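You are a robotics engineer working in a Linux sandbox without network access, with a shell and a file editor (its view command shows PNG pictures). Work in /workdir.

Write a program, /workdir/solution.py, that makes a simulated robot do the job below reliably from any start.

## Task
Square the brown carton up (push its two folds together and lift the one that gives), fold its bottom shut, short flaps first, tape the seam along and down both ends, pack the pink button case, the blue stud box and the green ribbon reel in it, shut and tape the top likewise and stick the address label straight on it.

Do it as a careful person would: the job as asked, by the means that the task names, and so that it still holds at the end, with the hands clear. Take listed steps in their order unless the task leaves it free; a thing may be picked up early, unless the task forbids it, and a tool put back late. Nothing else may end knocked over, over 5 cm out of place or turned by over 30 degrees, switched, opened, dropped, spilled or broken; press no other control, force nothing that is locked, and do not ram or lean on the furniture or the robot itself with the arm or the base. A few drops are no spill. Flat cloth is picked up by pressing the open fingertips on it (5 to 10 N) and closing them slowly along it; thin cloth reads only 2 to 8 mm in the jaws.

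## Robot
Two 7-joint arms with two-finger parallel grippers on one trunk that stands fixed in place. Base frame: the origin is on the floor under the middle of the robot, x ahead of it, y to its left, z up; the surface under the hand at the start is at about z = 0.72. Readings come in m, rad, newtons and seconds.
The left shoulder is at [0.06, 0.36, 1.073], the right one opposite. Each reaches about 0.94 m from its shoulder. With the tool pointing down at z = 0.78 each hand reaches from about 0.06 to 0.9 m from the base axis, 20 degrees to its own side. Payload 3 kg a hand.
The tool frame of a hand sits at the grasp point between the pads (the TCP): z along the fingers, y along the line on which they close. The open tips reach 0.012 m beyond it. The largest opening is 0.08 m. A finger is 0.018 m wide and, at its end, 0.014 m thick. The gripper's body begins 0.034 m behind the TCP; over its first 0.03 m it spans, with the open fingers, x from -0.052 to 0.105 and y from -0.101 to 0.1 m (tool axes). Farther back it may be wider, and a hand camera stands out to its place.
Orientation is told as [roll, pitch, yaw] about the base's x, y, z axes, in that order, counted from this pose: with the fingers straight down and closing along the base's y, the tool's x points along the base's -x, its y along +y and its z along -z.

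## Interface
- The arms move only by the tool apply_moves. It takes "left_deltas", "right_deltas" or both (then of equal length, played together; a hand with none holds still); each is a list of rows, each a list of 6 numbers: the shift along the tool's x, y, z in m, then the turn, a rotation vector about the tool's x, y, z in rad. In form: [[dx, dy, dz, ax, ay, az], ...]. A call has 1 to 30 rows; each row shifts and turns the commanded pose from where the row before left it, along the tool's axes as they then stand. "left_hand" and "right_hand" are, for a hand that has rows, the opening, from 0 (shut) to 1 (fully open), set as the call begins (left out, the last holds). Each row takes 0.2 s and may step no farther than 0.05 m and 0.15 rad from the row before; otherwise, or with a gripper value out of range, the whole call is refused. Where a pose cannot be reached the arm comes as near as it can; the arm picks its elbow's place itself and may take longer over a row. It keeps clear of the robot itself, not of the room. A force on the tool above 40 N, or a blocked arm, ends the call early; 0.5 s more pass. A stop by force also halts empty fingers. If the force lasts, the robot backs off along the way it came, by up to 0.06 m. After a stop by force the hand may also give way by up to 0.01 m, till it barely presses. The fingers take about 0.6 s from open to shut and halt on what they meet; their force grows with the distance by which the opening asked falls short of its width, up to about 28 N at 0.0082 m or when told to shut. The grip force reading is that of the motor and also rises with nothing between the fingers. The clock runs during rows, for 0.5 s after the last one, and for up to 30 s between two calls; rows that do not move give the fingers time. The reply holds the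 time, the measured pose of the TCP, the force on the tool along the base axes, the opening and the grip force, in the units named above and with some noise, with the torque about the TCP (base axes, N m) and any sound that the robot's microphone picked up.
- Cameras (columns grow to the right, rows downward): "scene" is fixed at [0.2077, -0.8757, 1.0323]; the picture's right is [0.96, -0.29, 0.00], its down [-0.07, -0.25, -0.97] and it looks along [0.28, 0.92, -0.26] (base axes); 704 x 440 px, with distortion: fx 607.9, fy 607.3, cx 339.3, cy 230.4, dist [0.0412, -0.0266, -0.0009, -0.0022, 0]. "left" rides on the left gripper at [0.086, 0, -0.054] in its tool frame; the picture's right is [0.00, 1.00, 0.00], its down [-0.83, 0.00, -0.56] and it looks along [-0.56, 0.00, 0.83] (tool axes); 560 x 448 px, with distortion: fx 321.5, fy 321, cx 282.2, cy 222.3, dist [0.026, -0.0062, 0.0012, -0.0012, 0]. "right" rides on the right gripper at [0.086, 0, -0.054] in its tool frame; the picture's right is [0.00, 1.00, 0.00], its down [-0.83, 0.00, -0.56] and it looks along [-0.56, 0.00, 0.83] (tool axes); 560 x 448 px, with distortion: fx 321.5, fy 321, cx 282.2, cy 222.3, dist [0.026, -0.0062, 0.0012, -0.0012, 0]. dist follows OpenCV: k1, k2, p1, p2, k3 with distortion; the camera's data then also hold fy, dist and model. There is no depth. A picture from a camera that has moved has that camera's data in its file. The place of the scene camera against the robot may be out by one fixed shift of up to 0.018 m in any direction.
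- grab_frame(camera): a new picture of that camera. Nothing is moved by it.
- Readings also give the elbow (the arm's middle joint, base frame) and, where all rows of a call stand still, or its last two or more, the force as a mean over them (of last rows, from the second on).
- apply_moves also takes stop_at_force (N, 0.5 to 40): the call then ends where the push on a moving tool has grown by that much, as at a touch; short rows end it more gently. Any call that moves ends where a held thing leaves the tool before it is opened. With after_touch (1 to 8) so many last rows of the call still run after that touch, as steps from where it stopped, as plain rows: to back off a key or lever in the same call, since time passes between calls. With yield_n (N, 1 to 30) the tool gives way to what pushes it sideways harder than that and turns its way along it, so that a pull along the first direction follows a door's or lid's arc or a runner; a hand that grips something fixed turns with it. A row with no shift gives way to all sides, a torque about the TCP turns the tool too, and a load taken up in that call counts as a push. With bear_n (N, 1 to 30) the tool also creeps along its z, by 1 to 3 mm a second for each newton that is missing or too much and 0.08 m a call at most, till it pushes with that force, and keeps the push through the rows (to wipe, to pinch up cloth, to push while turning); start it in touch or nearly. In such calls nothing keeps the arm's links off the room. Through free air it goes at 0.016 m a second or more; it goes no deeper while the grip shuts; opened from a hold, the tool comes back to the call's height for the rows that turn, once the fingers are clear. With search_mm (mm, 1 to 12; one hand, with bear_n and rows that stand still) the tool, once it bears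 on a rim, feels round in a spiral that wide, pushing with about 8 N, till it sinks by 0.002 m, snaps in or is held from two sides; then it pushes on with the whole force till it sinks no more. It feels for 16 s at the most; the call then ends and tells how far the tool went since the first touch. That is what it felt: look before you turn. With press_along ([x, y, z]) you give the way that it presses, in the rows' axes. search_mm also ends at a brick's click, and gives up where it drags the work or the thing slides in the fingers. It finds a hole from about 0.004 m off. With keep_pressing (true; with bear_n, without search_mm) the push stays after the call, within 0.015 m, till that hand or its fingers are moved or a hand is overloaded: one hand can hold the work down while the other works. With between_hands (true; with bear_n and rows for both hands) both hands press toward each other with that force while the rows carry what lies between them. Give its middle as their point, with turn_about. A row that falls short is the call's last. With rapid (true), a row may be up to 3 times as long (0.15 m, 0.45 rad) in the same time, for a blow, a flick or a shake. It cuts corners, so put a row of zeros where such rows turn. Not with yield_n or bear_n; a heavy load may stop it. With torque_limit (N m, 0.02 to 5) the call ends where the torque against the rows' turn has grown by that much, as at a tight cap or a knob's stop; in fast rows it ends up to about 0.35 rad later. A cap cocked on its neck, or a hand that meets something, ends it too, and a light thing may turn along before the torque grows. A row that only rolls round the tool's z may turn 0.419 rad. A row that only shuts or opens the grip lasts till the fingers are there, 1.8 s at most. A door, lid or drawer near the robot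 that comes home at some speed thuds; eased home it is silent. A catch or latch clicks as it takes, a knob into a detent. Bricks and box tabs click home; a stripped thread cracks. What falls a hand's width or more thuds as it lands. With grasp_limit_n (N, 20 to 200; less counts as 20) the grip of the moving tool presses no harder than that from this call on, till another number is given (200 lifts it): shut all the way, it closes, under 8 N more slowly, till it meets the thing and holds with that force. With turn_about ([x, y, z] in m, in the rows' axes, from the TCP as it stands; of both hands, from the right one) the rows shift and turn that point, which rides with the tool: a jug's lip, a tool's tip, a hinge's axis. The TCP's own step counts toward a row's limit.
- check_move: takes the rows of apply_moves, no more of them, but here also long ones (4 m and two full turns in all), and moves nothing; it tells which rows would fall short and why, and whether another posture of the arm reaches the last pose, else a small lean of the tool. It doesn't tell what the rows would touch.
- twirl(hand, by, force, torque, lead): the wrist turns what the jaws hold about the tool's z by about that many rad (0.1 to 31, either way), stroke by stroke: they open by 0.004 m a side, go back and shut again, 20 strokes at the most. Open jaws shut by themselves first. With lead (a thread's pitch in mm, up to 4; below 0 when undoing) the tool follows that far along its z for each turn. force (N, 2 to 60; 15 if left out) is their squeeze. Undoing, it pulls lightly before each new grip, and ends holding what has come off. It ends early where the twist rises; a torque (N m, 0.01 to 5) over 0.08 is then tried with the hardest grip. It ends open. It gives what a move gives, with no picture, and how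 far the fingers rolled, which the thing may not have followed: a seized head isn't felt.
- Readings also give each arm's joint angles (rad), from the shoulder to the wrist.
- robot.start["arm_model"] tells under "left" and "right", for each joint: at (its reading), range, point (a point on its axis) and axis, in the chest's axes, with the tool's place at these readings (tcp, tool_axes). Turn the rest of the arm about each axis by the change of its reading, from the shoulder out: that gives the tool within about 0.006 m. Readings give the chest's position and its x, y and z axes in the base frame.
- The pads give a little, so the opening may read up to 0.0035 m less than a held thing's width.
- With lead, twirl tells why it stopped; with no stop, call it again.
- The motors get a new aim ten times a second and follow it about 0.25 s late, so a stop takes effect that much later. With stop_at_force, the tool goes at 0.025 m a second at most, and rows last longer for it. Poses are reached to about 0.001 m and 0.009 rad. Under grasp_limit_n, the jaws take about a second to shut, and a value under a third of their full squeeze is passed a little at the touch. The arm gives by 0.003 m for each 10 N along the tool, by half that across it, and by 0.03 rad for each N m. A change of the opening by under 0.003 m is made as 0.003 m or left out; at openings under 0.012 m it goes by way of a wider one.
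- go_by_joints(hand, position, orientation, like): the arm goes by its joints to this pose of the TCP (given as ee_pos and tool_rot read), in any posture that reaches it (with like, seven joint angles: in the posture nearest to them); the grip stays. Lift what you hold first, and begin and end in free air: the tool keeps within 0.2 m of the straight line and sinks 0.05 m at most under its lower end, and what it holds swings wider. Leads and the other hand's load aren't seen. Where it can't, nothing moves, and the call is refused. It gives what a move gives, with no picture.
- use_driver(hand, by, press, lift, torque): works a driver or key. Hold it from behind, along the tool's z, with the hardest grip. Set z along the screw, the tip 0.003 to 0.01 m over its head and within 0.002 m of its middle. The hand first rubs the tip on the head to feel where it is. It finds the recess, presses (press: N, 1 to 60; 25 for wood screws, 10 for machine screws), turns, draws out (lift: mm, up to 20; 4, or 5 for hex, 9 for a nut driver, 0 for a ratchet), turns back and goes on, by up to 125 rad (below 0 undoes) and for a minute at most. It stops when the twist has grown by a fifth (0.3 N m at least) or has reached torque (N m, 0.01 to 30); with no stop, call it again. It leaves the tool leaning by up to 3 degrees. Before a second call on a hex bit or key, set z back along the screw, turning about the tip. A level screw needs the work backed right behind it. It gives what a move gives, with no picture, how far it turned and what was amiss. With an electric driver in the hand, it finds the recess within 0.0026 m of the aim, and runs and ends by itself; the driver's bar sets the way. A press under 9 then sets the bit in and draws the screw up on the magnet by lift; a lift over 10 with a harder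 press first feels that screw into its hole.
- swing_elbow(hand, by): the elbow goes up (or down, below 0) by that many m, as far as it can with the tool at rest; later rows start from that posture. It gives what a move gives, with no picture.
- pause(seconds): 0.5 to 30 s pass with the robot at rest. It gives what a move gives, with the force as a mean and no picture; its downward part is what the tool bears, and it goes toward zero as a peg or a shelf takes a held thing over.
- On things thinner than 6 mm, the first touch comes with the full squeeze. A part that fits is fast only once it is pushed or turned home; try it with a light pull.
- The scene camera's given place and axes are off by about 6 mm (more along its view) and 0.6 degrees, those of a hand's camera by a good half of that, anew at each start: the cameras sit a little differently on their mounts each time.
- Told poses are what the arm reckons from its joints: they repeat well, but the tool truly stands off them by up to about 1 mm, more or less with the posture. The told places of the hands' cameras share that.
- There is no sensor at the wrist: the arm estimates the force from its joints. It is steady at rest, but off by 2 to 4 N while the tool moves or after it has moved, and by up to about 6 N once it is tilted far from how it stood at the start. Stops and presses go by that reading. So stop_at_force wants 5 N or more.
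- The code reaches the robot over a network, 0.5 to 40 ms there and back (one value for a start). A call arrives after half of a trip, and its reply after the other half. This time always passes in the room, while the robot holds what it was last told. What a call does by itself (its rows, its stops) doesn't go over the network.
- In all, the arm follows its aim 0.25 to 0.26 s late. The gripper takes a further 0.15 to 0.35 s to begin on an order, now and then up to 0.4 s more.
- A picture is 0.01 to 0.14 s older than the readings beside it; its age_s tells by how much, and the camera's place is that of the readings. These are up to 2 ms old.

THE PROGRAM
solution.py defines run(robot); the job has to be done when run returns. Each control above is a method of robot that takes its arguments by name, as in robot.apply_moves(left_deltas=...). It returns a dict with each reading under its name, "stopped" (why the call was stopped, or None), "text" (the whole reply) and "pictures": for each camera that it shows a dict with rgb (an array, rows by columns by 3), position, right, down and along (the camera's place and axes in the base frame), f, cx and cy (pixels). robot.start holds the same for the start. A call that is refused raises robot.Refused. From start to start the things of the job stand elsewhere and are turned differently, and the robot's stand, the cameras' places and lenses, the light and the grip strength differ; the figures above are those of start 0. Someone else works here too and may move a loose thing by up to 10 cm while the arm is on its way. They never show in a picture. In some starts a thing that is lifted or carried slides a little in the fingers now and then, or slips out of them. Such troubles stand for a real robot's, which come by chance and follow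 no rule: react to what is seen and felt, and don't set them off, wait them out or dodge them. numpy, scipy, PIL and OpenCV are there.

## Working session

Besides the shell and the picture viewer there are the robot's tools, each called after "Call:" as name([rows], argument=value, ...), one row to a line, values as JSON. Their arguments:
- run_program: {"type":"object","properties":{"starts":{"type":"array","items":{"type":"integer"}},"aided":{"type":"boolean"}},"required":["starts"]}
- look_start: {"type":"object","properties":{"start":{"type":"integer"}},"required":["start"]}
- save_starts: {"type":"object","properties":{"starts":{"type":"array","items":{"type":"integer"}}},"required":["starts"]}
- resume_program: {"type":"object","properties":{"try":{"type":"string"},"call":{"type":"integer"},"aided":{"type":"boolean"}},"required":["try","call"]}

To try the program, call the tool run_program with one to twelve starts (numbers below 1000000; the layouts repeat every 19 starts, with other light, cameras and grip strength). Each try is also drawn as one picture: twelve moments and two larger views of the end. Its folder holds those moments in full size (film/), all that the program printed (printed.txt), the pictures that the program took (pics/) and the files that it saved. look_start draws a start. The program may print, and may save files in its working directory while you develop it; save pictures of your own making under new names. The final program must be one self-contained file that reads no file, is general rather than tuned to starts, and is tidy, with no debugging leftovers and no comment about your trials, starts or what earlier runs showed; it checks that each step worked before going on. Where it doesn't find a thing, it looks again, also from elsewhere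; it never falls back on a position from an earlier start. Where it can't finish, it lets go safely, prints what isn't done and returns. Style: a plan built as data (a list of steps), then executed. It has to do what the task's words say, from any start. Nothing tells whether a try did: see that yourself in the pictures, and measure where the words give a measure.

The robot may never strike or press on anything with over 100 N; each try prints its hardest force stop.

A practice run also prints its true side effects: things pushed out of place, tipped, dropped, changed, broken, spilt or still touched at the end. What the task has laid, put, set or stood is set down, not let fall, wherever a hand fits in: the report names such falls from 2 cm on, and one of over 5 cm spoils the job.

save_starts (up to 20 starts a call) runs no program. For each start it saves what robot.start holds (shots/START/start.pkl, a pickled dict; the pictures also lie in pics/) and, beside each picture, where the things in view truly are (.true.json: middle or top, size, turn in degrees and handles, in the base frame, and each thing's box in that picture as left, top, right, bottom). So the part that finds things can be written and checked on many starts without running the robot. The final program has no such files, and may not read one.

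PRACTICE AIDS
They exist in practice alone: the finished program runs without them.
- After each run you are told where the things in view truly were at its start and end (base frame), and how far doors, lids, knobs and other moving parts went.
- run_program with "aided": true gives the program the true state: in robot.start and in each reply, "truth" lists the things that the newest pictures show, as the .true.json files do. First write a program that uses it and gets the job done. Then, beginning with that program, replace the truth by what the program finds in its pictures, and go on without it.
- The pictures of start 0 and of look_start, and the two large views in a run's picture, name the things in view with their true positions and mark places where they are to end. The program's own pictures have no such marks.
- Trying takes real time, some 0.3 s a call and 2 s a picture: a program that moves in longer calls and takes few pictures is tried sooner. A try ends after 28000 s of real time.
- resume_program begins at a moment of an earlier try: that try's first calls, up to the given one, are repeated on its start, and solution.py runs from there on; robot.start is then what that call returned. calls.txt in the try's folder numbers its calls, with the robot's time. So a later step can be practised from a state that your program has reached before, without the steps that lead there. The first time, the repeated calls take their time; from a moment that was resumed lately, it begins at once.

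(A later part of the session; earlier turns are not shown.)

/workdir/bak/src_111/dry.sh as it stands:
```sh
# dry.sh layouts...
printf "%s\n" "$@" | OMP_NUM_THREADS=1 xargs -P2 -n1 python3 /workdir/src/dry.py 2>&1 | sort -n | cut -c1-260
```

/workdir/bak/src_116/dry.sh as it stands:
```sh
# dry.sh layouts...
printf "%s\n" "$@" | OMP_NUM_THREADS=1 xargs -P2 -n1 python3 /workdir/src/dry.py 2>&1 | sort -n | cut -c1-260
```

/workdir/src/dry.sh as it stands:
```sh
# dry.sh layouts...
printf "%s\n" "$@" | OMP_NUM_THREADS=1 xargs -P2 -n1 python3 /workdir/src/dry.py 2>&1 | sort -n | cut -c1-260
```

```bash
cd /workdir; cat src/k_job.py
```

```text
# ---------------------------------------------------------------- the steps of the job

Sight = namedtuple("Sight", "obstacle boxes middle distance views")
Taken = namedtuple("Taken", "name tool gap")
GUN_POSES = ("tape gun", "overturned gun")
WIDTHS = {**dict.fromkeys(GUN_POSES, HANDLE_WIDTH), "label": 0.0, **{name: 2 * half[1] for name, half in GOODS.items()}}
BOTH_SIDES = [{"left": (tilt, -left), "right": (tilt, right)}
              for tilt, left, right in ((28, 70, 70), (28, 50, 90), (28, 90, 50), (35, 60, 60), (35, 100, 100), (20, 90, 90))]
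BOTH_ENDS = [{"left": (tilt, -left), "right": (tilt, right)} for tilt in (48, 40) for left, right in ((90, 70), (70, 50), (100, 90))]


def from_above(*hands):
    return [{hand: (tilt, -SIDE[hand] * heading)} for tilt in (12, 25) for heading in (0, 45, 90, -45, 135) for hand in hands]


SIGHTS = {
    "flat carton": Sight("carton", flat_boxes, lambda frame: carry(frame, (0, -0.07, 0)), 0.38, BOTH_SIDES),
    "squared carton": Sight("carton", tube_boxes, lambda frame: carry(frame, (0, 0, 0.09)), 0.36, BOTH_SIDES),
    "lying carton": Sight("carton", lambda frame: tube_boxes(frame, 0.085), lambda frame: carry(frame, (0, 0, 0.09)), 0.36, BOTH_SIDES),
    "carton": Sight("carton", standing_boxes, lambda carton: carry(carton.frame, (0, 0, carton.rim)), 0.33, BOTH_SIDES),
    **dict.fromkeys(GUN_POSES, Sight("gun", gun_boxes, lambda frame: carry(frame, (-0.12, 0.04, 0)), 0.33, from_above("right"))),
    "label": Sight("feeder", feeder_boxes, lambda frame: frame[:3, 3], 0.24, from_above("left")),
    **{name: Sight(name, functools.partial(goods_boxes, name), lambda frame: frame[:3, 3], 0.27, from_above(*HANDS)) for name in GOODS}}


def frame_of(state):
    return state.frame if isinstance(state, Standing) else state


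def same_place(name, first, second):
    return second is not None and apart(frame_of(first), frame_of(second), 0 if name == REEL else 0.04) < 0.008


class Job:
    """What is known of the things, and the steps. A step looks first, checks its outcome and may be done again after trouble."""

    def __init__(self, robot):
        self.rig = Rig(robot)
        self.eyes = Eyes(self.rig)
        self.where, self.unsure, self.taken, self.packed = {}, set(), {}, {}
        self.views, self.attempt = [], 0
        self.places = self.swept = self.gun_rest = self.label_spin = self.label_place = None

    # knowing where things are

    def note(self, name, state):
        self.where[name] = state
        self.rig.obstacles[SIGHTS[name].obstacle] = SIGHTS[name].boxes(state)

    def loose_goods(self):
        return [name for name in GOODS if name in self.rig.obstacles]

    def watch(self):
        """Notices those of the goods that the last views show to be gone from their places."""
        for name in self.loose_goods():
            if is_gone(name, self.views, self.where[name], self.rig.boxes((name, "table"))):
                self.unsure.add(name)

    def identify(self, guesses):
        """Looks which of the guesses, {name: state}, holds; from other sides and all over the table if none is made out."""
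        name, guess = next(iter(guesses.items()))
        sight, self.views, state = SIGHTS[name], [], None
        self.note(name, guess)
        for attempt, factor in enumerate((1, 1.3, 1.15)):
            self.views += self.eyes.look(sight.middle(guess), sight.distance * factor, sight.views[attempt:])
            (_, state), name = max(((recognise(each, self.views, guesses[each]), each) for each in guesses), key=lambda pair: pair[0][0])
            if state is not None:
                break
        if state is None and name in SIGNS:
            state = discover(name, self.eyes.sweep(6), self.eyes.table)
        require(state is not None, f"the {name} is not to be seen")
        self.note(name, state)
        self.watch()
        self.unsure.discard(name)
        return name

    def locate(self, name, expected=None):
        self.identify({name: self.where[name] if expected is None else expected})
        return self.where[name]

    def known(self, name):
        return self.locate(name) if name in self.unsure else self.where[name]

    # going to things, taking them and letting go

    def approach(self, name, motions):
        """Plays the first leg of a motion toward a thing and looks from there; if it is not as thought, begins anew."""
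        trusted = False
        for _ in range(4):
            state = self.known(name)
            motion = self.rig.prepare(motions(state))
            self.rig.play(motion.legs[:1])
            if trusted or same_place(name, state, recognise(name, [*map(self.eyes.view, paths_of(motion.legs))], state)[1]):
                return motion._replace(legs=motion.legs[1:])
            self.rig.play([Leg(motion.legs[0].poses[::-1])])
            trusted = same_place(name, state, self.locate(name))
        raise Trouble(f"the {name} doesn't stay in its place")

    def handle(self, name, legs):
        """Plays legs in which a thing may be taken or let go, and checks that it is between the fingers meanwhile."""
        rig = self.rig
        for leg in legs:
            hand = next(iter(leg.poses[-1]))
            opening = rig.gap(hand)
            rig.play([leg])
            if leg.gap:
                self.released(hand)
            elif name in WIDTHS and (leg.gap == 0 or hand in self.taken):
                require(-0.004 < rig.gap(hand) - WIDTHS[name] < 0.006, f"the {name} is not between the fingers")
                if hand not in self.taken:
                    self.taken[hand] = Taken(name, rig.aim[hand], opening)
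                    rig.load[hand] = load_balls(name, np.linalg.inv(self.where[name]) @ rig.aim[hand])

    def act(self, name, motions):
        motion = self.approach(name, motions)
        self.handle(name, motion.legs)
        return motion

    def lift(self, name, motions):
        """Takes a thing off the table; gives the note of the motion that did it."""
        note = self.act(name, motions).note
        del self.rig.obstacles[SIGHTS[name].obstacle]
        return note

    def set_down(self, name, motions):
        motion = self.rig.prepare(motions)
        self.handle(name, motion.legs)
        return motion.note

    def released(self, hand):
        self.taken.pop(hand, None)
        self.rig.load[hand] = NOTHING

    def recover(self):
        """After trouble: the hands leave the work, what they hold is put back, and no place is trusted any more."""
        rig = self.rig
        self.unsure = set(self.where)
        for hand, (name, _, _) in list(self.taken.items()):
            self.note(name, self.where[name])
            if rig.gap(hand) < WIDTHS[name] / 2:
                self.released(hand)
        rig.back_off(holding=self.taken)
        if self.taken and "carton" in self.where:
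            tried("find the carton again", self.locate, "carton")
        for hand, (name, tool, gap) in list(self.taken.items()):
            if not tried(f"put the {name} back", rig.perform, put_back_motions(hand, tool, gap, SIGHTS[name].obstacle), -0.015):
                rig.put_down(hand)
            self.released(hand)

    # making room

    def survey(self):
        for name, state in self.eyes.survey(30 * self.attempt).items():
            self.note(name, state)
        self.gun_rest = self.where["tape gun"]
        self.places, self.swept = Planner(self.rig).places(*(self.where[name] for name in ("flat carton", "tape gun", "label")))

    def grip_room(self, name, frame):
        return taking_room(self.rig, name, frame)

    def later_room(self, name, frame):
        """The room for taking one of the goods when its turn has come."""
        others = {key: self.rig.obstacles[key] for key in self.loose_goods()[self.loose_goods().index(name) + 1:]}
        return Planner(self.rig).access(name, frame, self.places.work, others)

    def shifts(self, name, start, end, carried):
        """The ways to bring one of the goods to another place: carried just over what lies between, or slid."""
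        way = surface_points(sweep_boxes(lambda frame: goods_boxes(name, frame), start, end, 15), 0.01)
        around = self.rig.boxes((name, "table"))
        needed = min(0.012, box_gap(surface_points(goods_boxes(name, start), 0.01), around) - 0.002)
        free = [lift for lift in (0, 0.025, 0.05, 0.1)[:None if carried else 1] if box_gap(way + (0, 0, lift, 0), around) > needed]
        for lift in filter(None, free):
            yield from transfer_motions(name, start, end, lift)
        if 0 in free and abs(yaw_of(np.linalg.inv(start) @ end)) < 5:
            yield from slide_motions(name, start, end)

    def relocate(self, name, swept, room_at, room=0.011):
        """Brings one of the goods to the nearest place outside the swept room where it can be taken; tells whether there was one."""
        start, carried = self.where[name], self.grip_room(name, self.where[name]) > room - 0.005
        crowd = [box for key in (*self.loose_goods(), "carton") if key != name for box in self.rig.obstacles[key]]
        for spot in Planner(self.rig).free_spots(name, start, swept, crowd):
            motions = functools.partial(self.shifts, name, end=spot, carried=carried)
            if any(motions(start)) and room_at(name, spot) > room and self.rig.choose(motions(start), enough=SNUG)[0] > room - 0.005:
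                self.act(name, motions)
                self.locate(name, spot)
                return True
        return False

    def loosen(self, name):
        """Slides one of the goods out from where a hand has no room to take it; tells whether it did."""
        return self.grip_room(name, self.known(name)) < 0.007 and self.relocate(name, np.zeros((1, 4)), self.grip_room)

    def make_room(self):
        """Moves those of the goods that are in the way or will be hard to get at, in an order in which that can be done."""
        for _ in range(3 * len(GOODS)):
            frames = {name: self.known(name) for name in self.loose_goods()}
            gaps = {name: box_gap(self.swept, goods_boxes(name, frame)) for name, frame in frames.items()}
            awkward = [name for name, frame in frames.items() if gaps[name] < 0.01 or self.later_room(name, frame) < 0.008]
            moves = itertools.chain((self.relocate(name, self.swept, self.later_room) for name in awkward), map(self.loosen, awkward),
                                    (self.relocate(name, self.swept, self.later_room, 0.006) for name in awkward if gaps[name] < 0.005))
            if not any(moves):
                break

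    def keep_room(self):
        if self.places and self.unsure.intersection(self.loose_goods()) and not self.taken:
            self.make_room()

    # the carton

    def reshape(self, before, after, expected, action):
        """Brings the carton from one form into the next, unless an earlier attempt has done so after all."""
        guesses = {before: self.where[before], after: expected}
        if not self.attempt or self.identify(guesses) == before:
            action()
            require(self.identify({after: expected, before: self.where[before]}) == after, "the carton is as it was")

    def drag(self):
        for _ in range(3):
            if apart(self.locate("flat carton"), self.places.flat) < 0.008:
                return
            self.act("flat carton", lambda frame: drag_motions(frame, self.places.flat))
            self.note("flat carton", self.places.flat)

    def open_up(self):
        rig = self.rig
        if self.attempt:
            self.drag()
        legs = self.approach("flat carton", square_motions).legs
        flat, over = self.where["flat carton"], len(legs) - 1 - len(OVER_THE_TOP)
        rig.play(legs[:3])
        require((rig.force("left") - rig.force("right")) @ flat[:3, 1] > 5, "the fold has slipped from the fingers")
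        rig.play(legs[3:over])
        relief = 0.0
        for angle, leg in zip(OVER_THE_TOP, legs[over:]):
            outward = flat[:3, :3] @ vec(0, -cos(angle), sin(angle))
            relief += np.clip(0.7 * (rig.give("right") @ outward - 0.0045), -0.002, 0.005)
            rig.play([leg._replace(poses=[{"right": shift(*relief * outward) @ leg.poses[0]["right"]}])])
        rig.wait(6)
        rig.play(legs[-1:])

    def square(self):
        self.reshape("flat carton", "squared carton", self.where["flat carton"] @ SQUARED, self.open_up)

    def stand(self):
        self.reshape("squared carton", "carton", Standing(self.places.work, BOTTOM_UP, 0, 0),
                     lambda: self.act("squared carton", lambda frame: stand_motions(frame, self.places.work)))

    def push_to(self, goal):
        self.act("carton", lambda carton: push_motions(carton, goal))
        require(apart(self.locate("carton", self.where["carton"]._replace(frame=goal)).frame, goal) < 0.025, "the carton didn't go along")

    def fold(self, motions, **flaps):
        """Folds flaps at the work place, to which the carton is first brought back if it has strayed."""
        if apart(self.known("carton").frame, self.places.work) > 0.04:
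            self.push_to(self.places.work)
        self.act("carton", motions)
        return self.locate("carton", self.where["carton"]._replace(**flaps))

    def tuck(self):
        require(np.min(self.fold(tuck_motions, short=90).short) > 60, "a short flap stands up")

    def close(self):
        require(np.min(self.fold(close_motions, long=50).long) > 35, "a long flap stands up")

    def spread(self):
        require(np.max(self.fold(spread_motions, long=SPREAD).long) < -35, "a long flap stands in the way")

    def turn_straight(self):
        self.push_to(turned(self.known("carton").frame, self.places.flip))

    def lay(self):
        self.reshape("carton", "lying carton", self.places.flip,
                     lambda: self.act("carton", lambda carton: lay_motions(carton.frame, self.places.flip)))

    def set_upright(self):
        self.reshape("lying carton", "carton", Standing(self.places.work, UPRIGHT, 0, 0),
                     lambda: self.act("lying carton", lambda frame: raise_motions(frame, self.places.work)))

    # the tape

    def seen_grip(self, expected):
        """How the gun sits in the right hand, as the left hand's camera sees it across the fingers."""
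        view, tool, sideways = self.eyes.view("left"), self.rig.measured("right"), turn(X, 90)
        frame = recognise("held gun", [view], tool @ np.linalg.inv(expected) @ sideways, radius=0.03)[1]
        require(frame is not None, "the tape gun doesn't sit right in the hand")
        return sideways @ np.linalg.inv(frame) @ tool

    def pass_gun(self, giver, grips, width):
        """Gives the gun to the other hand, which takes it where it is that wide."""
        rig, taker = self.rig, OTHER[giver]
        tools = rig.perform(meeting_motions(giver, grips)).note
        if giver == "right":
            tools[taker] = tools[giver] @ np.linalg.inv(self.seen_grip(drooped(grips[giver], DROOP / 2))) @ grips[taker]
        rig.play(grasp_legs(taker, tools[taker]))
        leaver = giver if abs(rig.gap(taker) - width) < 0.005 else taker
        rig.play(release_legs(leaver, tools[leaver]))
        require(leaver == giver, "the tape gun is not between the fingers")
        self.released(giver)
        self.taken[taker] = Taken("tape gun", self.gun_rest @ grips[taker], PASSING_GAPS[taker])
        rig.load[taker] = load_balls("tape gun", grips[taker])

    def lay_gun(self, grip):
        self.set_down("tape gun", gun_motions(self.gun_rest, 0.05, [grip]))
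        require(apart(self.locate("tape gun", self.gun_rest), self.gun_rest) < 0.03, "the tape gun doesn't lie in its place")

    def restore_gun(self):
        """Lays the gun in its place if it isn't there. If it has fallen on its other side, the left hand helps to turn it over."""
        frame = self.where["tape gun"]
        if self.identify({"tape gun": frame, "overturned gun": frame @ OVERTURNED}) == "overturned gun":
            grip = self.lift("overturned gun", lambda gun: gun_motions(gun, 0, [OVERTURNED @ each for each in HANDLE_GRIPS]))
            self.pass_gun("right", {"left": HEAD_GRIP, "right": grip}, HEAD_WIDTH)
            self.pass_gun("left", {"left": HEAD_GRIP, "right": GUN_GRIP}, HANDLE_WIDTH)
            self.lay_gun(GUN_GRIP)
        elif apart(self.where["tape gun"], self.gun_rest) > 0.02:
            self.lay_gun(self.lift("tape gun", lambda gun: gun_motions(gun, 0, HANDLE_GRIPS)))

    def take_gun(self):
        self.known("carton")
        self.restore_gun()
        self.lift("tape gun", lambda gun: gun_motions(gun, 0))

    def tack(self, carton, grip, station, depth):
        """Pushes the roller on an end wall, deeper each time, till the tape is heard to take."""
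        self.rig.sounds.clear()
        for more in (0, 0.003, 0.006, 0.009, 0.012):
            if "rip" not in self.rig.sounds:
                self.rig.play(dab_legs(carton, grip, station, depth + more))

    def touch_lid(self, carton, grip):
        """Lowers the roller onto the lid till the tape takes; gives the grip, corrected by how long the gun is felt to be."""
        rig = self.rig
        rig.sounds.clear()
        for _ in range(3):
            rig.play([Leg(roller_poses(carton, grip, CLIMB[-2:-1]), 0.004)])
            height = (np.linalg.inv(lid(carton)) @ rig.measured("right") @ np.linalg.inv(grip))[2, 3]
            grip = shift(ROLLER - height) @ grip
            if "rip" in rig.sounds:
                return grip
        raise Trouble("the roller doesn't lay tape on the lid")

    def begin_tape(self, carton):
        """Sticks the tape to the near end and draws it up onto the lid; gives the gun's grip."""
        rig = self.rig
        rig.perform(gun_look_motions(carton))
        grip = self.seen_grip(GUN_GRIP)
        *holding, low, high, climb, _, release = rig.prepare(tape_start_motions(carton, grip)).legs
        rig.play(holding)
        require(rig.give("left")[2] < 0.008, "the flaps don't go down under the fingers")
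        for leg, station in zip((low, high), TACK[-2:]):
            rig.play([leg])
            self.tack(carton, grip, station, 0.011)
        require(rig.gap("right") < HANDLE_WIDTH + 0.0018, "the tape gun has turned in the fingers")
        rig.play([climb])
        grip = self.touch_lid(carton, grip)
        rig.play([Leg(roller_poses(carton, grip, CLIMB[-1:]), 0.004), release])
        return grip

    def roll_tape(self, carton, grip):
        """Rolls along the seam as it now lies, since the flaps may have shifted the carton as they were pressed shut."""
        rig = self.rig
        self.note("carton", carton)
        rig.play(rig.prepare(seam_look_motions(carton, grip), keep=("right",)).legs[:1])
        seen = recognise("carton", [self.eyes.view("left")], carton, radius=0.03)[1]
        self.note("carton", carton._replace(frame=(seen or carton).frame))
        for stations, rips in ((ALONG[:2], 2), (ALONG[2:], 10)):
            rig.play([Leg(roller_poses(self.where["carton"], grip, stations), 0.004)])
            require(rig.sounds.count("rip") > rips, "the tape doesn't take all along the seam")

    def end_tape(self, carton, grip):
        rig = self.rig
        legs = rig.prepare(tape_end_motions(carton, grip), keep=("right",)).legs
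        first, last = len(legs) - 4 - len(CUT), len(legs) - 3
        rig.play(legs[:first])
        self.tack(carton, grip, DESCEND[-1], 0.009)
        for leg in legs[first:last]:
            if rig.sounds[-1:] != ["snap"]:
                rig.play([leg])
        rig.play(legs[last:])
        require("snap" in rig.sounds, "the tape is not cut")

    def tape(self):
        carton = self.where["carton"]._replace(short=90, long=90)
        grip = self.begin_tape(carton)
        self.roll_tape(carton, grip)
        self.end_tape(self.where["carton"], grip)

    def return_gun(self):
        if self.taken:
            self.lay_gun(GUN_GRIP)
        else:
            self.restore_gun()

    def check_tape(self):
        carton = self.locate("carton")
        shares = tape_shares(self.eyes.look(lid(carton)[:3, 3], 0.36, BOTH_ENDS), carton)
        require(min(shares) > 0.6, "the tape doesn't run along the seam and down both ends")

    # the goods and the label

    def seen_packed(self, name):
        carton = self.locate("carton")
        along = place_inside(name, self.views, carton)
        if along is not None:
            self.packed[name] = 1 if along > 0 else -1
            self.rig.obstacles.pop(name, None)
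        return along is not None

    def pack(self, name):
        if self.attempt and self.seen_packed(name):
            return
        carton = self.known("carton")
        self.loosen(name)
        hand, grip = self.lift(name, lambda frame: pick_motions(name, frame))
        ends = [end for end in (1, -1) if name == REEL or end not in self.packed.values()]
        self.set_down(name, pack_motions(name, carton, ends, hand, grip))
        require(self.seen_packed(name), f"the {name} is not in the carton")

    def peel(self):
        self.known("carton")
        self.locate("label")
        self.label_spin = self.act("label", peel_motions).note
        points = carry(self.where["label"], grid(0.005, (-0.02, 0.05), (-0.03, 0.03)))
        require(tint_shares([self.eyes.view("left")], paper, points).filled(0).mean() < 0.4, "the label is still on the feeder")

    def stick(self):
        self.label_place = self.set_down("label", stick_motions(self.where["carton"], self.label_spin))

    def find_label(self):
        self.locate("carton")
        label = recognise("stuck label", self.views, self.label_place, radius=0.06)[1]
        require(label is not None, "the label doesn't lie on the lid")
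        return label

    def press(self):
        self.rig.perform(press_motions(self.find_label()))
        askew = (yaw_of(self.find_label()) - yaw_of(self.where["carton"].frame) + 45) % 90 - 45
        require(abs(askew) < 8, f"the label is {abs(askew):.0f} degrees askew")

    def clear_hands(self):
        self.rig.park(*HANDS)


# ---------------------------------------------------------------- the plan and its execution

Step = namedtuple("Step", "title action arguments back", defaults=((), 0))
ATTEMPTS = 4


def sealing(side):
    return [Step(f"fold the short {side} flaps in", Job.tuck),
            Step(f"fold the long {side} flaps down", Job.close),
            Step("take the tape gun", Job.take_gun),
            Step(f"tape the {side}", Job.tape, back=1),
            Step("put the tape gun back", Job.return_gun),
            Step(f"check the {side} tape", Job.check_tape, back=3)]


PLAN = [
    Step("look the table over", Job.survey),
    Step("move the goods out of the way", Job.make_room),
    Step("slide the flat carton to where there is room", Job.drag),
    Step("square the carton up", Job.square),
    Step("stand it bottom up", Job.stand),
    *sealing("bottom"),
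    Step("set the carton straight", Job.turn_straight),
    Step("lay it on its side", Job.lay),
    Step("stand it upright", Job.set_upright),
    Step("spread the long top flaps", Job.spread),
    *(Step(f"pack the {name}", Job.pack, (name,)) for name in GOODS),
    *sealing("top"),
    Step("peel the label off", Job.peel),
    Step("lay the label on the carton", Job.stick, back=1),
    Step("press the label down", Job.press),
    Step("take the hands away", Job.clear_hands)]


def tried(title, action, *arguments):
    try:
        action(*arguments)
    except Trouble as trouble:
        print(f"Could not {title}: {trouble}")
        return False
    return True


def execute(job, plan):
    """Does the steps in their order. After trouble it takes up again as many steps back as the failed one says."""
    index, failures = 0, [0] * len(plan)
    while index < len(plan) and failures[index] < ATTEMPTS:
        step, job.attempt = plan[index], failures[index]
        if not tried("keep the goods out of the way", job.keep_room):
            tried("let go", job.recover)
        if tried(step.title, step.action, job, *step.arguments):
            index += 1
        else:
            failures[index] += 1
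            tried("let go", job.recover)
            index -= step.back if failures[index] < ATTEMPTS else 0
    if index < len(plan):
        tried("take the hands away", job.clear_hands)
        print("Not done:", "; ".join(step.title for step in plan[index:-1]))
    else:
        print("The carton is packed, taped and labelled.")


def run(robot):
    execute(Job(robot), PLAN)
```

```bash
cd /workdir; time PLAN=1 bash src/dry.sh 7 13 12 11 9 18
```

```text
7 46s arms 27@8 | 0.482 -0.172 -32 15s; 1:room 7
9 42s arms 29@21 | 0.482 -0.187 -32 18s
11 56s arms 28@21 | 0.482 -0.171 -32 16s
12 51s arms 24@21 | 0.482 -0.200 -32 18s
13 47s arms 24@21 | 0.482 -0.200 -32 17s
18 79s arms 22@8 | 0.400 -0.225 -15 7s; 1:room 4; 8:route 5s; 21:route 10s
real	3m5.473s
user	5m14.956s
sys	0m8.101s
```

```bash
cd /workdir; cat src/c_rig.py
```

```text
# ---------------------------------------------------------------- obstacles and motion

class Trouble(Exception):
    """A step did not go as it should."""


class OutOfReach(Trouble):
    """An arm did not get to where it should, though it struck nothing."""


def require(condition, complaint, kind=Trouble):
    if not condition:
        raise kind(complaint)


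Box = namedtuple("Box", "frame half")
Leg = namedtuple("Leg", "poses step gap hold", defaults=(0.02, None, 0))
Motion = namedtuple("Motion", "legs work note onward", defaults=((), None, {}))
STAND = [Box(shift(-0.1, 0, 0.54), vec(0.27, 0.6, 0.2)), Box(shift(-0.167, 0, 1.2), vec(0.05, 0.05, 0.5)),
         Box(shift(-0.09, 0, 1.55), vec(0.12, 0.06, 0.12))]
CREEP, GENTLE = 0.0018, 0.006
ROOMY, AWKWARD, SNUG = 0.04, 0.0155, 0.012
Effort = namedtuple("Effort", "samples gap")
EFFORTS = [Effort(0, 0.028), Effort(40, 0.028), Effort(250, 0.028), Effort(250, 0.02), Effort(600, 0.013)]
ARMS_APART = 0.005
ELBOW_LEVER = 0.3
JOINT_WEIGHTS = vec(1, 1, 0.8, 0.8, 0.5, 0.4, 0.2)
REST = vec(-0.2, -0.6, 0, 2.45, 0, 1.29, -0.2)
ASIDE = vec(-0.9, -0.6, 0, 2.45, 0, 1.29, -0.2)


def box_gap(balls, boxes):
    """Least distance of each set of balls from the boxes."""
    gap = np.full(balls.shape[:-2], 1.0)
    flat = balls.reshape(-1, 4)
    for frame, half in boxes if len(flat) else ():
        beyond = np.abs((flat[:, :3] - frame[:3, 3]) @ frame[:3, :3]).T - half[:, None]
        outside = np.maximum(beyond, 0)
        distance = np.sqrt((outside * outside).sum(0)) + np.minimum(beyond.max(0), 0) - flat[:, 3]
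        gap = np.minimum(gap, distance.reshape(balls.shape[:-1]).min(-1))
    return gap


def paths_of(legs):
    """Each hand's poses through the legs; a hand that a pose doesn't name stays where it is."""
    poses = [each for leg in legs for each in leg.poses]
    now = {hand: next(each[hand] for each in poses if hand in each) for hand in HANDS if any(hand in each for each in poses)}
    paths = {hand: [] for hand in now}
    for each in poses:
        now.update(each)
        for hand in now:
            paths[hand].append(now[hand])
    return paths


def with_lead_in(motion, keep):
    """Where a first pose is too near the shoulder to be taken by the joints, the motion begins farther out."""
    first = {hand: path[0] for hand, path in paths_of(motion.legs).items()}
    entry = dict(first)
    for hand, target in first.items():
        outward = (target @ shift(z=-FLANGE_TO_TCP))[:2, 3] - shoulder(hand)[:2]
        for distance in () if hand in keep else (0, 0.025, 0.05, 0.075):
            entry[hand] = shift(*outward * distance / np.linalg.norm(outward)) @ target
            if len(postures(hand, entry[hand])) >= 30:
                break
        else:
            entry[hand] = target
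    return motion._replace(legs=[motion.legs[0]._replace(poses=[entry, first] + motion.legs[0].poses)] + motion.legs[1:])


def merit(first, second, between=1.0):
    return min(first[0], second[0], between, ROOMY) + first[1] + second[1]


def alike(first, second):
    return all(np.abs(first[hand] - second[hand]).max() < 0.3 for hand in first)


class Rig:
    """The robot, with what is known of the room around it."""

    def __init__(self, robot):
        self.robot = robot
        self.reading = dict(robot.start)
        self.aim = {hand: self.measured(hand) for hand in HANDS}
        self.load = {hand: NOTHING for hand in HANDS}
        self.obstacles = {"stand": STAND}
        self.sounds = []
        self.random = np.random.default_rng(0)

    def call(self, control, **arguments):
        try:
            reply = getattr(self.robot, control)(**arguments)
        except self.robot.Refused as refusal:
            raise Trouble(f"the robot refused {control}: {refusal}") from refusal
        self.reading.update(reply)
        self.sounds += [sound.strip() for sound in str(reply.get("heard", "")).split(",") if sound]
        return reply

    def measured(self, hand):
        axes = Rotation.from_euler("xyz", self.reading[hand + "_tool_rot"]).as_matrix()
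        return pose(self.reading[hand + "_ee_pos"], axes) @ DOWN

    def joints(self, hand):
        return vec(*self.reading[hand + "_joint angles"])

    def force(self, hand):
        return vec(*self.reading[hand + "_wrist_force"])

    def give(self, hand):
        """How far a hand is pushed off its aim."""
        return (self.measured(hand) - self.aim[hand])[:3, 3]

    def gap(self, hand):
        return self.reading[hand + "_finger_gap"]

    def wait(self, seconds):
        self.call("pause", seconds=seconds)

    def move(self, paths, gap=None, step=0.035, bumps=2, **options):
        """Plays tool paths, {hand: [pose, ...]}. Where a slow one is stopped at a touch, it creeps on from there."""
        steps = subdivide(self.aim, paths, step, min(0.12, 0.03 + 5 * step))
        for first in range(0, max(map(len, steps.values())), 30):
            parts, arguments = {hand: poses[first:first + 30] for hand, poses in steps.items()}, {}
            for hand, part in parts.items():
                arguments[hand + "_deltas"] = [difference(a, b).tolist() for a, b in zip([self.aim[hand]] + part, part)]
                if gap is not None:
                    arguments[hand + "_hand"] = gap / FULL_GAP
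            reply = self.call("apply_moves", **arguments, **options)
            if reply["stopped"] or "out of reach" in reply["text"]:
                self.aim = {hand: self.measured(hand) for hand in HANDS}
                require(reply["stopped"], "a pose was out of reach", OutOfReach)
                require(bumps and step <= GENTLE and "force" in reply["stopped"], reply["stopped"])
                row = first + np.argmin(sum(vec(*(apart(self.aim[hand], each) for each in part)) for hand, part in parts.items()))
                self.move({hand: poses[row:row + 3] for hand, poses in steps.items()}, gap, CREEP, 0)
                self.move({hand: poses[row + 3:] or poses[-1:] for hand, poses in steps.items()}, gap, step, bumps - 1)
                return
            self.aim.update({hand: part[-1] for hand, part in parts.items()})

    def boxes(self, without=()):
        return [box for name, boxes in self.obstacles.items() if name not in without for box in boxes]

    def balls(self, hand, joints=None, gap=None):
        fingers = finger_balls(self.gap(hand) if gap is None else gap)
        return arm_balls(hand, self.joints(hand) if joints is None else joints, np.vstack([fingers, self.load[hand]]))

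    def tool_gap(self, balls, work=()):
        """Distance of a hand's balls from the room. At work, the hand may touch the work and its fingers the table."""
        body = len(HAND_BALLS)
        return np.minimum(box_gap(balls[..., :body, :], self.boxes(work)),
                          box_gap(balls[..., body:, :], self.boxes((*work, "table") if work else ())))

    def widest(self, hand, motion):
        gaps = [leg.gap for leg in motion.legs if leg.gap is not None and hand in leg.poses[-1]]
        return max(gaps, default=self.gap(hand))

    def hand_balls(self, motion):
        """The balls of each hand alone along a motion."""
        for hand, path in paths_of(motion.legs).items():
            poses = np.array(subdivide({hand: path[0]}, {hand: path + motion.onward.get(hand, [])}, 0.02, 0.15)[hand])
            balls = np.vstack([HAND_BALLS, finger_balls(self.widest(hand, motion)), self.load[hand]])
            yield placed_balls(poses[:, :3, 3], poses[:, :3, :3], balls)

    def hand_gap(self, motion):
        """Distance of the hands alone from the room: a quick test before the arms are planned."""
        return min(self.tool_gap(balls, motion.work).min() for balls in self.hand_balls(motion))

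    def sweeps(self, hand, first, steps, gap, work):
        """Follows a path from each first posture; gives (clearance, ease, posture, balls on the way), the best first."""
        found = []
        for joints in follow(hand, first, steps):
            balls = self.balls(hand, joints, gap)
            if not found:
                hand_room = min(self.tool_gap(balls[:, ARM_BALLS:], work).min(),
                                box_gap(balls[:, WRIST_BALLS:ARM_BALLS], self.boxes(work)).min())
            room = min(hand_room, box_gap(balls[:, BASE_BALLS:WRIST_BALLS], self.boxes()).min(), own_gap(balls).min())
            room = min(room, fold_gap(balls).min(), ELBOW_LEVER * (JOINT_HIGH[3] - joints[:, 3].max()) - 0.004)
            margin, swing = joint_margin(joints).min(), np.abs(np.diff(joints, axis=0)).max()
            room = min(room, AWKWARD) if margin < 0.06 or swing > 0.7 else room
            ease = (0.03 * min(margin, 0.4) + 0.1 * min(margin, 0.1) - 0.02 * max(swing - 0.4, 0)
                    - 0.001 * np.abs(joints[0] - self.joints(hand)).sum())
            found.append((room, ease, joints[0], balls))
        return sorted(found, key=lambda sweep: -min(sweep[0], ROOMY) - sweep[1])

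    def rate(self, motion, keep=(), shunned=()):
        """The clearance that a motion leaves, and the best postures to begin it in; a hand without a part goes to rest.

        The hands in keep stay in the postures that they have; postures like the shunned ones are not chosen.
        """
        paths = paths_of(motion.legs)
        starts = {hand: self.aim[hand] if hand in keep else path[0] for hand, path in paths.items()}
        steps = subdivide(starts, paths, 0.03, 0.14)
        sweeps = []
        for hand, path in paths.items():
            first = self.joints(hand)[None] if hand in keep else postures(hand, starts[hand])
            onward = subdivide({hand: path[-1]}, {hand: motion.onward.get(hand, path[-1:])}, 0.03, 0.14)[hand]
            first = first[::max(1, len(first) // 16)]
            sweeps.append(self.sweeps(hand, first, steps[hand] + onward, self.widest(hand, motion), motion.work) if len(first) else [])
            if not sweeps[-1]:
                return -1.0, None
        together = len(steps[hand]) + 1
        hands = (*paths, OTHER[hand])[:2]
        if len(paths) == 1:
            rests = [self.joints(hands[1])] if hands[1] in keep else [REST, ASIDE]
            sweeps.append([(1.0, -0.002 * rank, rest, self.balls(hands[1], rest)) for rank, rest in enumerate(rests)])
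        best = (-9, None, None)
        for a, b in sorted(itertools.product(*sweeps), key=lambda pair: -merit(*pair)):
            if merit(a, b) <= best[0]:
                break
            between = ball_gap(a[3][:together], b[3][:together]).min() - ARMS_APART
            goals = {hand: sweep[2] for hand, sweep in zip(hands, (a, b)) if hand not in keep}
            if merit(a, b, between) > best[0] and not any(alike(goals, each) for each in shunned):
                best = (merit(a, b, between), min(a[0], b[0], between), goals)
        return best[1:]

    def choose(self, motions, keep=(), shunned=(), enough=ROOMY / 2, bearable=-1.0):
        """The first motion that leaves enough room, else the roomiest: (clearance, postures, motion).

        After ten motions it makes do with the best so far, if that one's room is bearable.
        """
        motions = list(motions)
        quick = [min(self.hand_gap(motion), enough) for motion in motions]
        best = (-1.0, None, None)
        for rank, index in enumerate(np.argsort(-np.round(quick, 3), kind="stable")):
            if best[0] >= quick[index] - 0.002 or rank >= 10 and best[0] >= bearable:
                break
            motion = with_lead_in(motions[index], keep)
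            room, goals = self.rate(motion, keep, shunned)
            if room > best[0]:
                best = (room, goals, motion)
        return best

    def clearance(self, hand, joints, others):
        balls = self.balls(hand, joints)
        return np.minimum.reduce([box_gap(balls[:, BASE_BALLS:], self.boxes()), own_gap(balls), ball_gap(balls, others)])

    def route(self, hand, goal, standing, effort):
        """Joint angles to pass on a clear way to one arm's goal, or None: two random trees are grown till they meet."""
        start, others = standing[hand], self.balls(OTHER[hand], standing[OTHER[hand]])[0]
        ends = np.array([start, goal])
        end_room = self.clearance(hand, ends, others)

        def advance(first, last):
            """The farthest clear point on a straight leg; near a tight end the way may be as tight as that end."""
            leg = np.linspace(first, last, int(np.abs(last - first).max() / 0.04) + 2)
            away = np.abs(leg[:, None] - ends).max(-1)
            needed = np.minimum(effort.gap, (end_room - 0.002 + 0.04 * away).min(1))
            blocked = np.flatnonzero(self.clearance(hand, leg, others) < needed)
            return leg[max(blocked[0] - 2, 0)] if len(blocked) else last

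        def reaches(first, last):
            return advance(first, last) is last

        def grow(tree, target):
            branch = min(tree, key=lambda nodes: np.linalg.norm((nodes[-1] - target) * JOINT_WEIGHTS))
            tree.append(branch + [advance(branch[-1], target)])
            return tree[-1]

        if reaches(start, goal):
            return [goal]
        trees = [[start]], [[goal]]
        for attempt in range(effort.samples):
            around = (start, goal, REST, (start + goal) / 2)[self.random.integers(4)]
            sample = around + self.random.normal(size=7) * self.random.uniform(0.15, 0.8)
            own = grow(trees[attempt % 2], np.clip(sample, JOINT_LOW + 0.25, JOINT_HIGH - 0.25))
            other = grow(trees[1 - attempt % 2], own[-1])
            if other[-1] is own[-1]:
                way = own + other[-2::-1] if attempt % 2 == 0 else other + own[-2::-1]
                short = [0]
                while short[-1] < len(way) - 1:
                    short.append(next((k for k in range(len(way) - 1, short[-1] + 1, -1) if reaches(way[short[-1]], way[k])),
                                      short[-1] + 1))
                return [way[k] for k in short[1:]]
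        return None

    def stride(self, hand, joints):
        """Goes by the joints, or by rows where that is refused."""
        target = tool_pose(hand, joints)
        try:
            reply = self.call("go_by_joints", hand=hand, position=target[:3, 3].tolist(), like=joints.tolist(),
                              orientation=Rotation.from_matrix((target @ DOWN)[:3, :3]).as_euler("xyz").tolist())
        except Trouble:
            self.move({hand: [tool_pose(hand, between) for between in np.linspace(self.joints(hand), joints, 10)[1:]]})
            return
        if reply["stopped"]:
            self.aim = {each: self.measured(each) for each in HANDS}
            raise Trouble(reply["stopped"])
        self.aim[hand] = target

    def travel(self, hand, route):
        """Follows a route in short strides; gives False where the arm has taken a posture from which the way on is not clear."""
        others = self.balls(OTHER[hand])[0]
        needed = min(0.014, *self.clearance(hand, np.array([self.joints(hand), route[-1]]), others)) - 0.006
        for end in route:
            strides = np.linspace(self.joints(hand), end, math.ceil(np.abs(end - self.joints(hand)).max()) + 1)[1:]
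            for joints in np.clip(strides, JOINT_LOW + 0.2, JOINT_HIGH - 0.2):
                if self.clearance(hand, np.linspace(self.joints(hand), joints, 25), others).min() < needed:
                    return False
                self.stride(hand, joints)
        return True

    def routes(self, order, effort):
        """A route for each (hand, goal) in the order, or None. No arm goes nearer to the other one than it has to be in the end."""
        def apart_at(joints):
            return ball_gap(*(self.balls(hand, joints[hand]) for hand in HANDS))[0]

        standing, routes = {hand: self.joints(hand) for hand in HANDS}, []
        needed = min(effort.gap, apart_at(standing | dict(order)))
        for hand, goal in order:
            if apart_at(standing | {hand: goal}) < needed:
                return None
            ways = list(itertools.takewhile(bool, (self.route(hand, goal, standing, effort) for _ in range(3 if effort.samples else 1))))
            if not ways:
                return None
            routes.append((hand, min(ways, key=lambda way: np.abs(np.diff([standing[hand], *way], axis=0) * JOINT_WEIGHTS).sum())))
            standing[hand] = goal
        return routes

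    def take_postures(self, goals):
        """Brings the arms to joint goals one after the other, in an order for which there is a way, a straight one if possible."""
        for _ in range(5):
            moves = [(hand, goal) for hand, goal in goals.items()
                     if np.abs(self.joints(hand) - goal).max() > (0.2 if goal is REST or goal is ASIDE else 0)]
            if not moves:
                return
            orders = [moves, moves[::-1]][:len(moves)]
            orders += [[(hand, ASIDE)] + order for order in orders for hand, _ in order[1:]]
            routes = next(filter(None, (self.routes(order, effort) for effort in EFFORTS for order in orders)), None)
            require(routes, "the arms find no way to their places", OutOfReach)
            if all(self.travel(hand, route) for hand, route in routes):
                return
        raise OutOfReach("the arms don't keep to their ways")

    def park(self, *hands):
        self.take_postures({hand: REST for hand in hands})

    def prepare(self, motions, keep=(), least=0.0):
        """Chooses among motions and brings the hands to the first poses of the chosen one; if they don't get there, chooses anew."""
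        motions, shunned = list(motions), []
        for _ in range(4):
            room, goals, motion = self.choose(motions, keep, shunned, bearable=SNUG)
            require(room >= least, "there is no room for the hands")
            shunned.append(goals)
            with contextlib.suppress(OutOfReach):
                for _ in range(3):
                    self.take_postures(goals)
                    goals = {hand: joints for hand, joints in goals.items() if np.abs(self.joints(hand) - joints).max() > 0.2}
                    if not goals or self.rate(motion, HANDS)[0] > min(room, ROOMY / 2) - 0.005:
                        return motion
        raise Trouble("the arms don't get into the postures that they need")

    def play(self, legs):
        for leg in legs:
            self.move(paths_of([leg]), leg.gap, leg.step)
            if leg.hold:
                self.wait(leg.hold)

    def perform(self, motions, least=0.0):
        motion = self.prepare(motions, least=least)
        self.play(motion.legs)
        return motion

    def back_off(self, holding):
        """The hands leave whatever they touch: one that holds something goes up, an empty one first opens and draws back."""
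        self.aim, paths = {hand: self.measured(hand) for hand in HANDS}, {}
        for hand in HANDS:
            if hand in holding:
                paths[hand] = [self.aim[hand], raised(self.aim[hand], 0.1)]
            elif box_gap(self.balls(hand)[:, ARM_BALLS:], self.boxes())[0] < ROOMY:
                self.move({hand: [self.aim[hand]]}, min(self.gap(hand) + 0.014, FULL_GAP))
                paths[hand] = [self.aim[hand] @ shift(z=-0.03), raised(self.aim[hand] @ shift(z=-0.03), 0.08)]
        if paths:
            with contextlib.suppress(OutOfReach):
                self.move(paths, step=0.01)

    def put_down(self, hand):
        """Lowers what a hand holds onto whatever is under it, and lets go."""
        with contextlib.suppress(Trouble):
            self.move({hand: [raised(self.aim[hand], TABLE - self.aim[hand][2, 3])]}, step=0.01, stop_at_force=8)
        tool = self.aim[hand]
        self.play([Leg([{hand: tool}], gap=FULL_GAP, hold=1), Leg([{hand: tool @ shift(z=-0.05)}, {hand: raised(tool, 0.15)}], 0.01)])

    def picture(self, camera):
        return self.call("grab_frame", camera=camera)["pictures"][camera]
```

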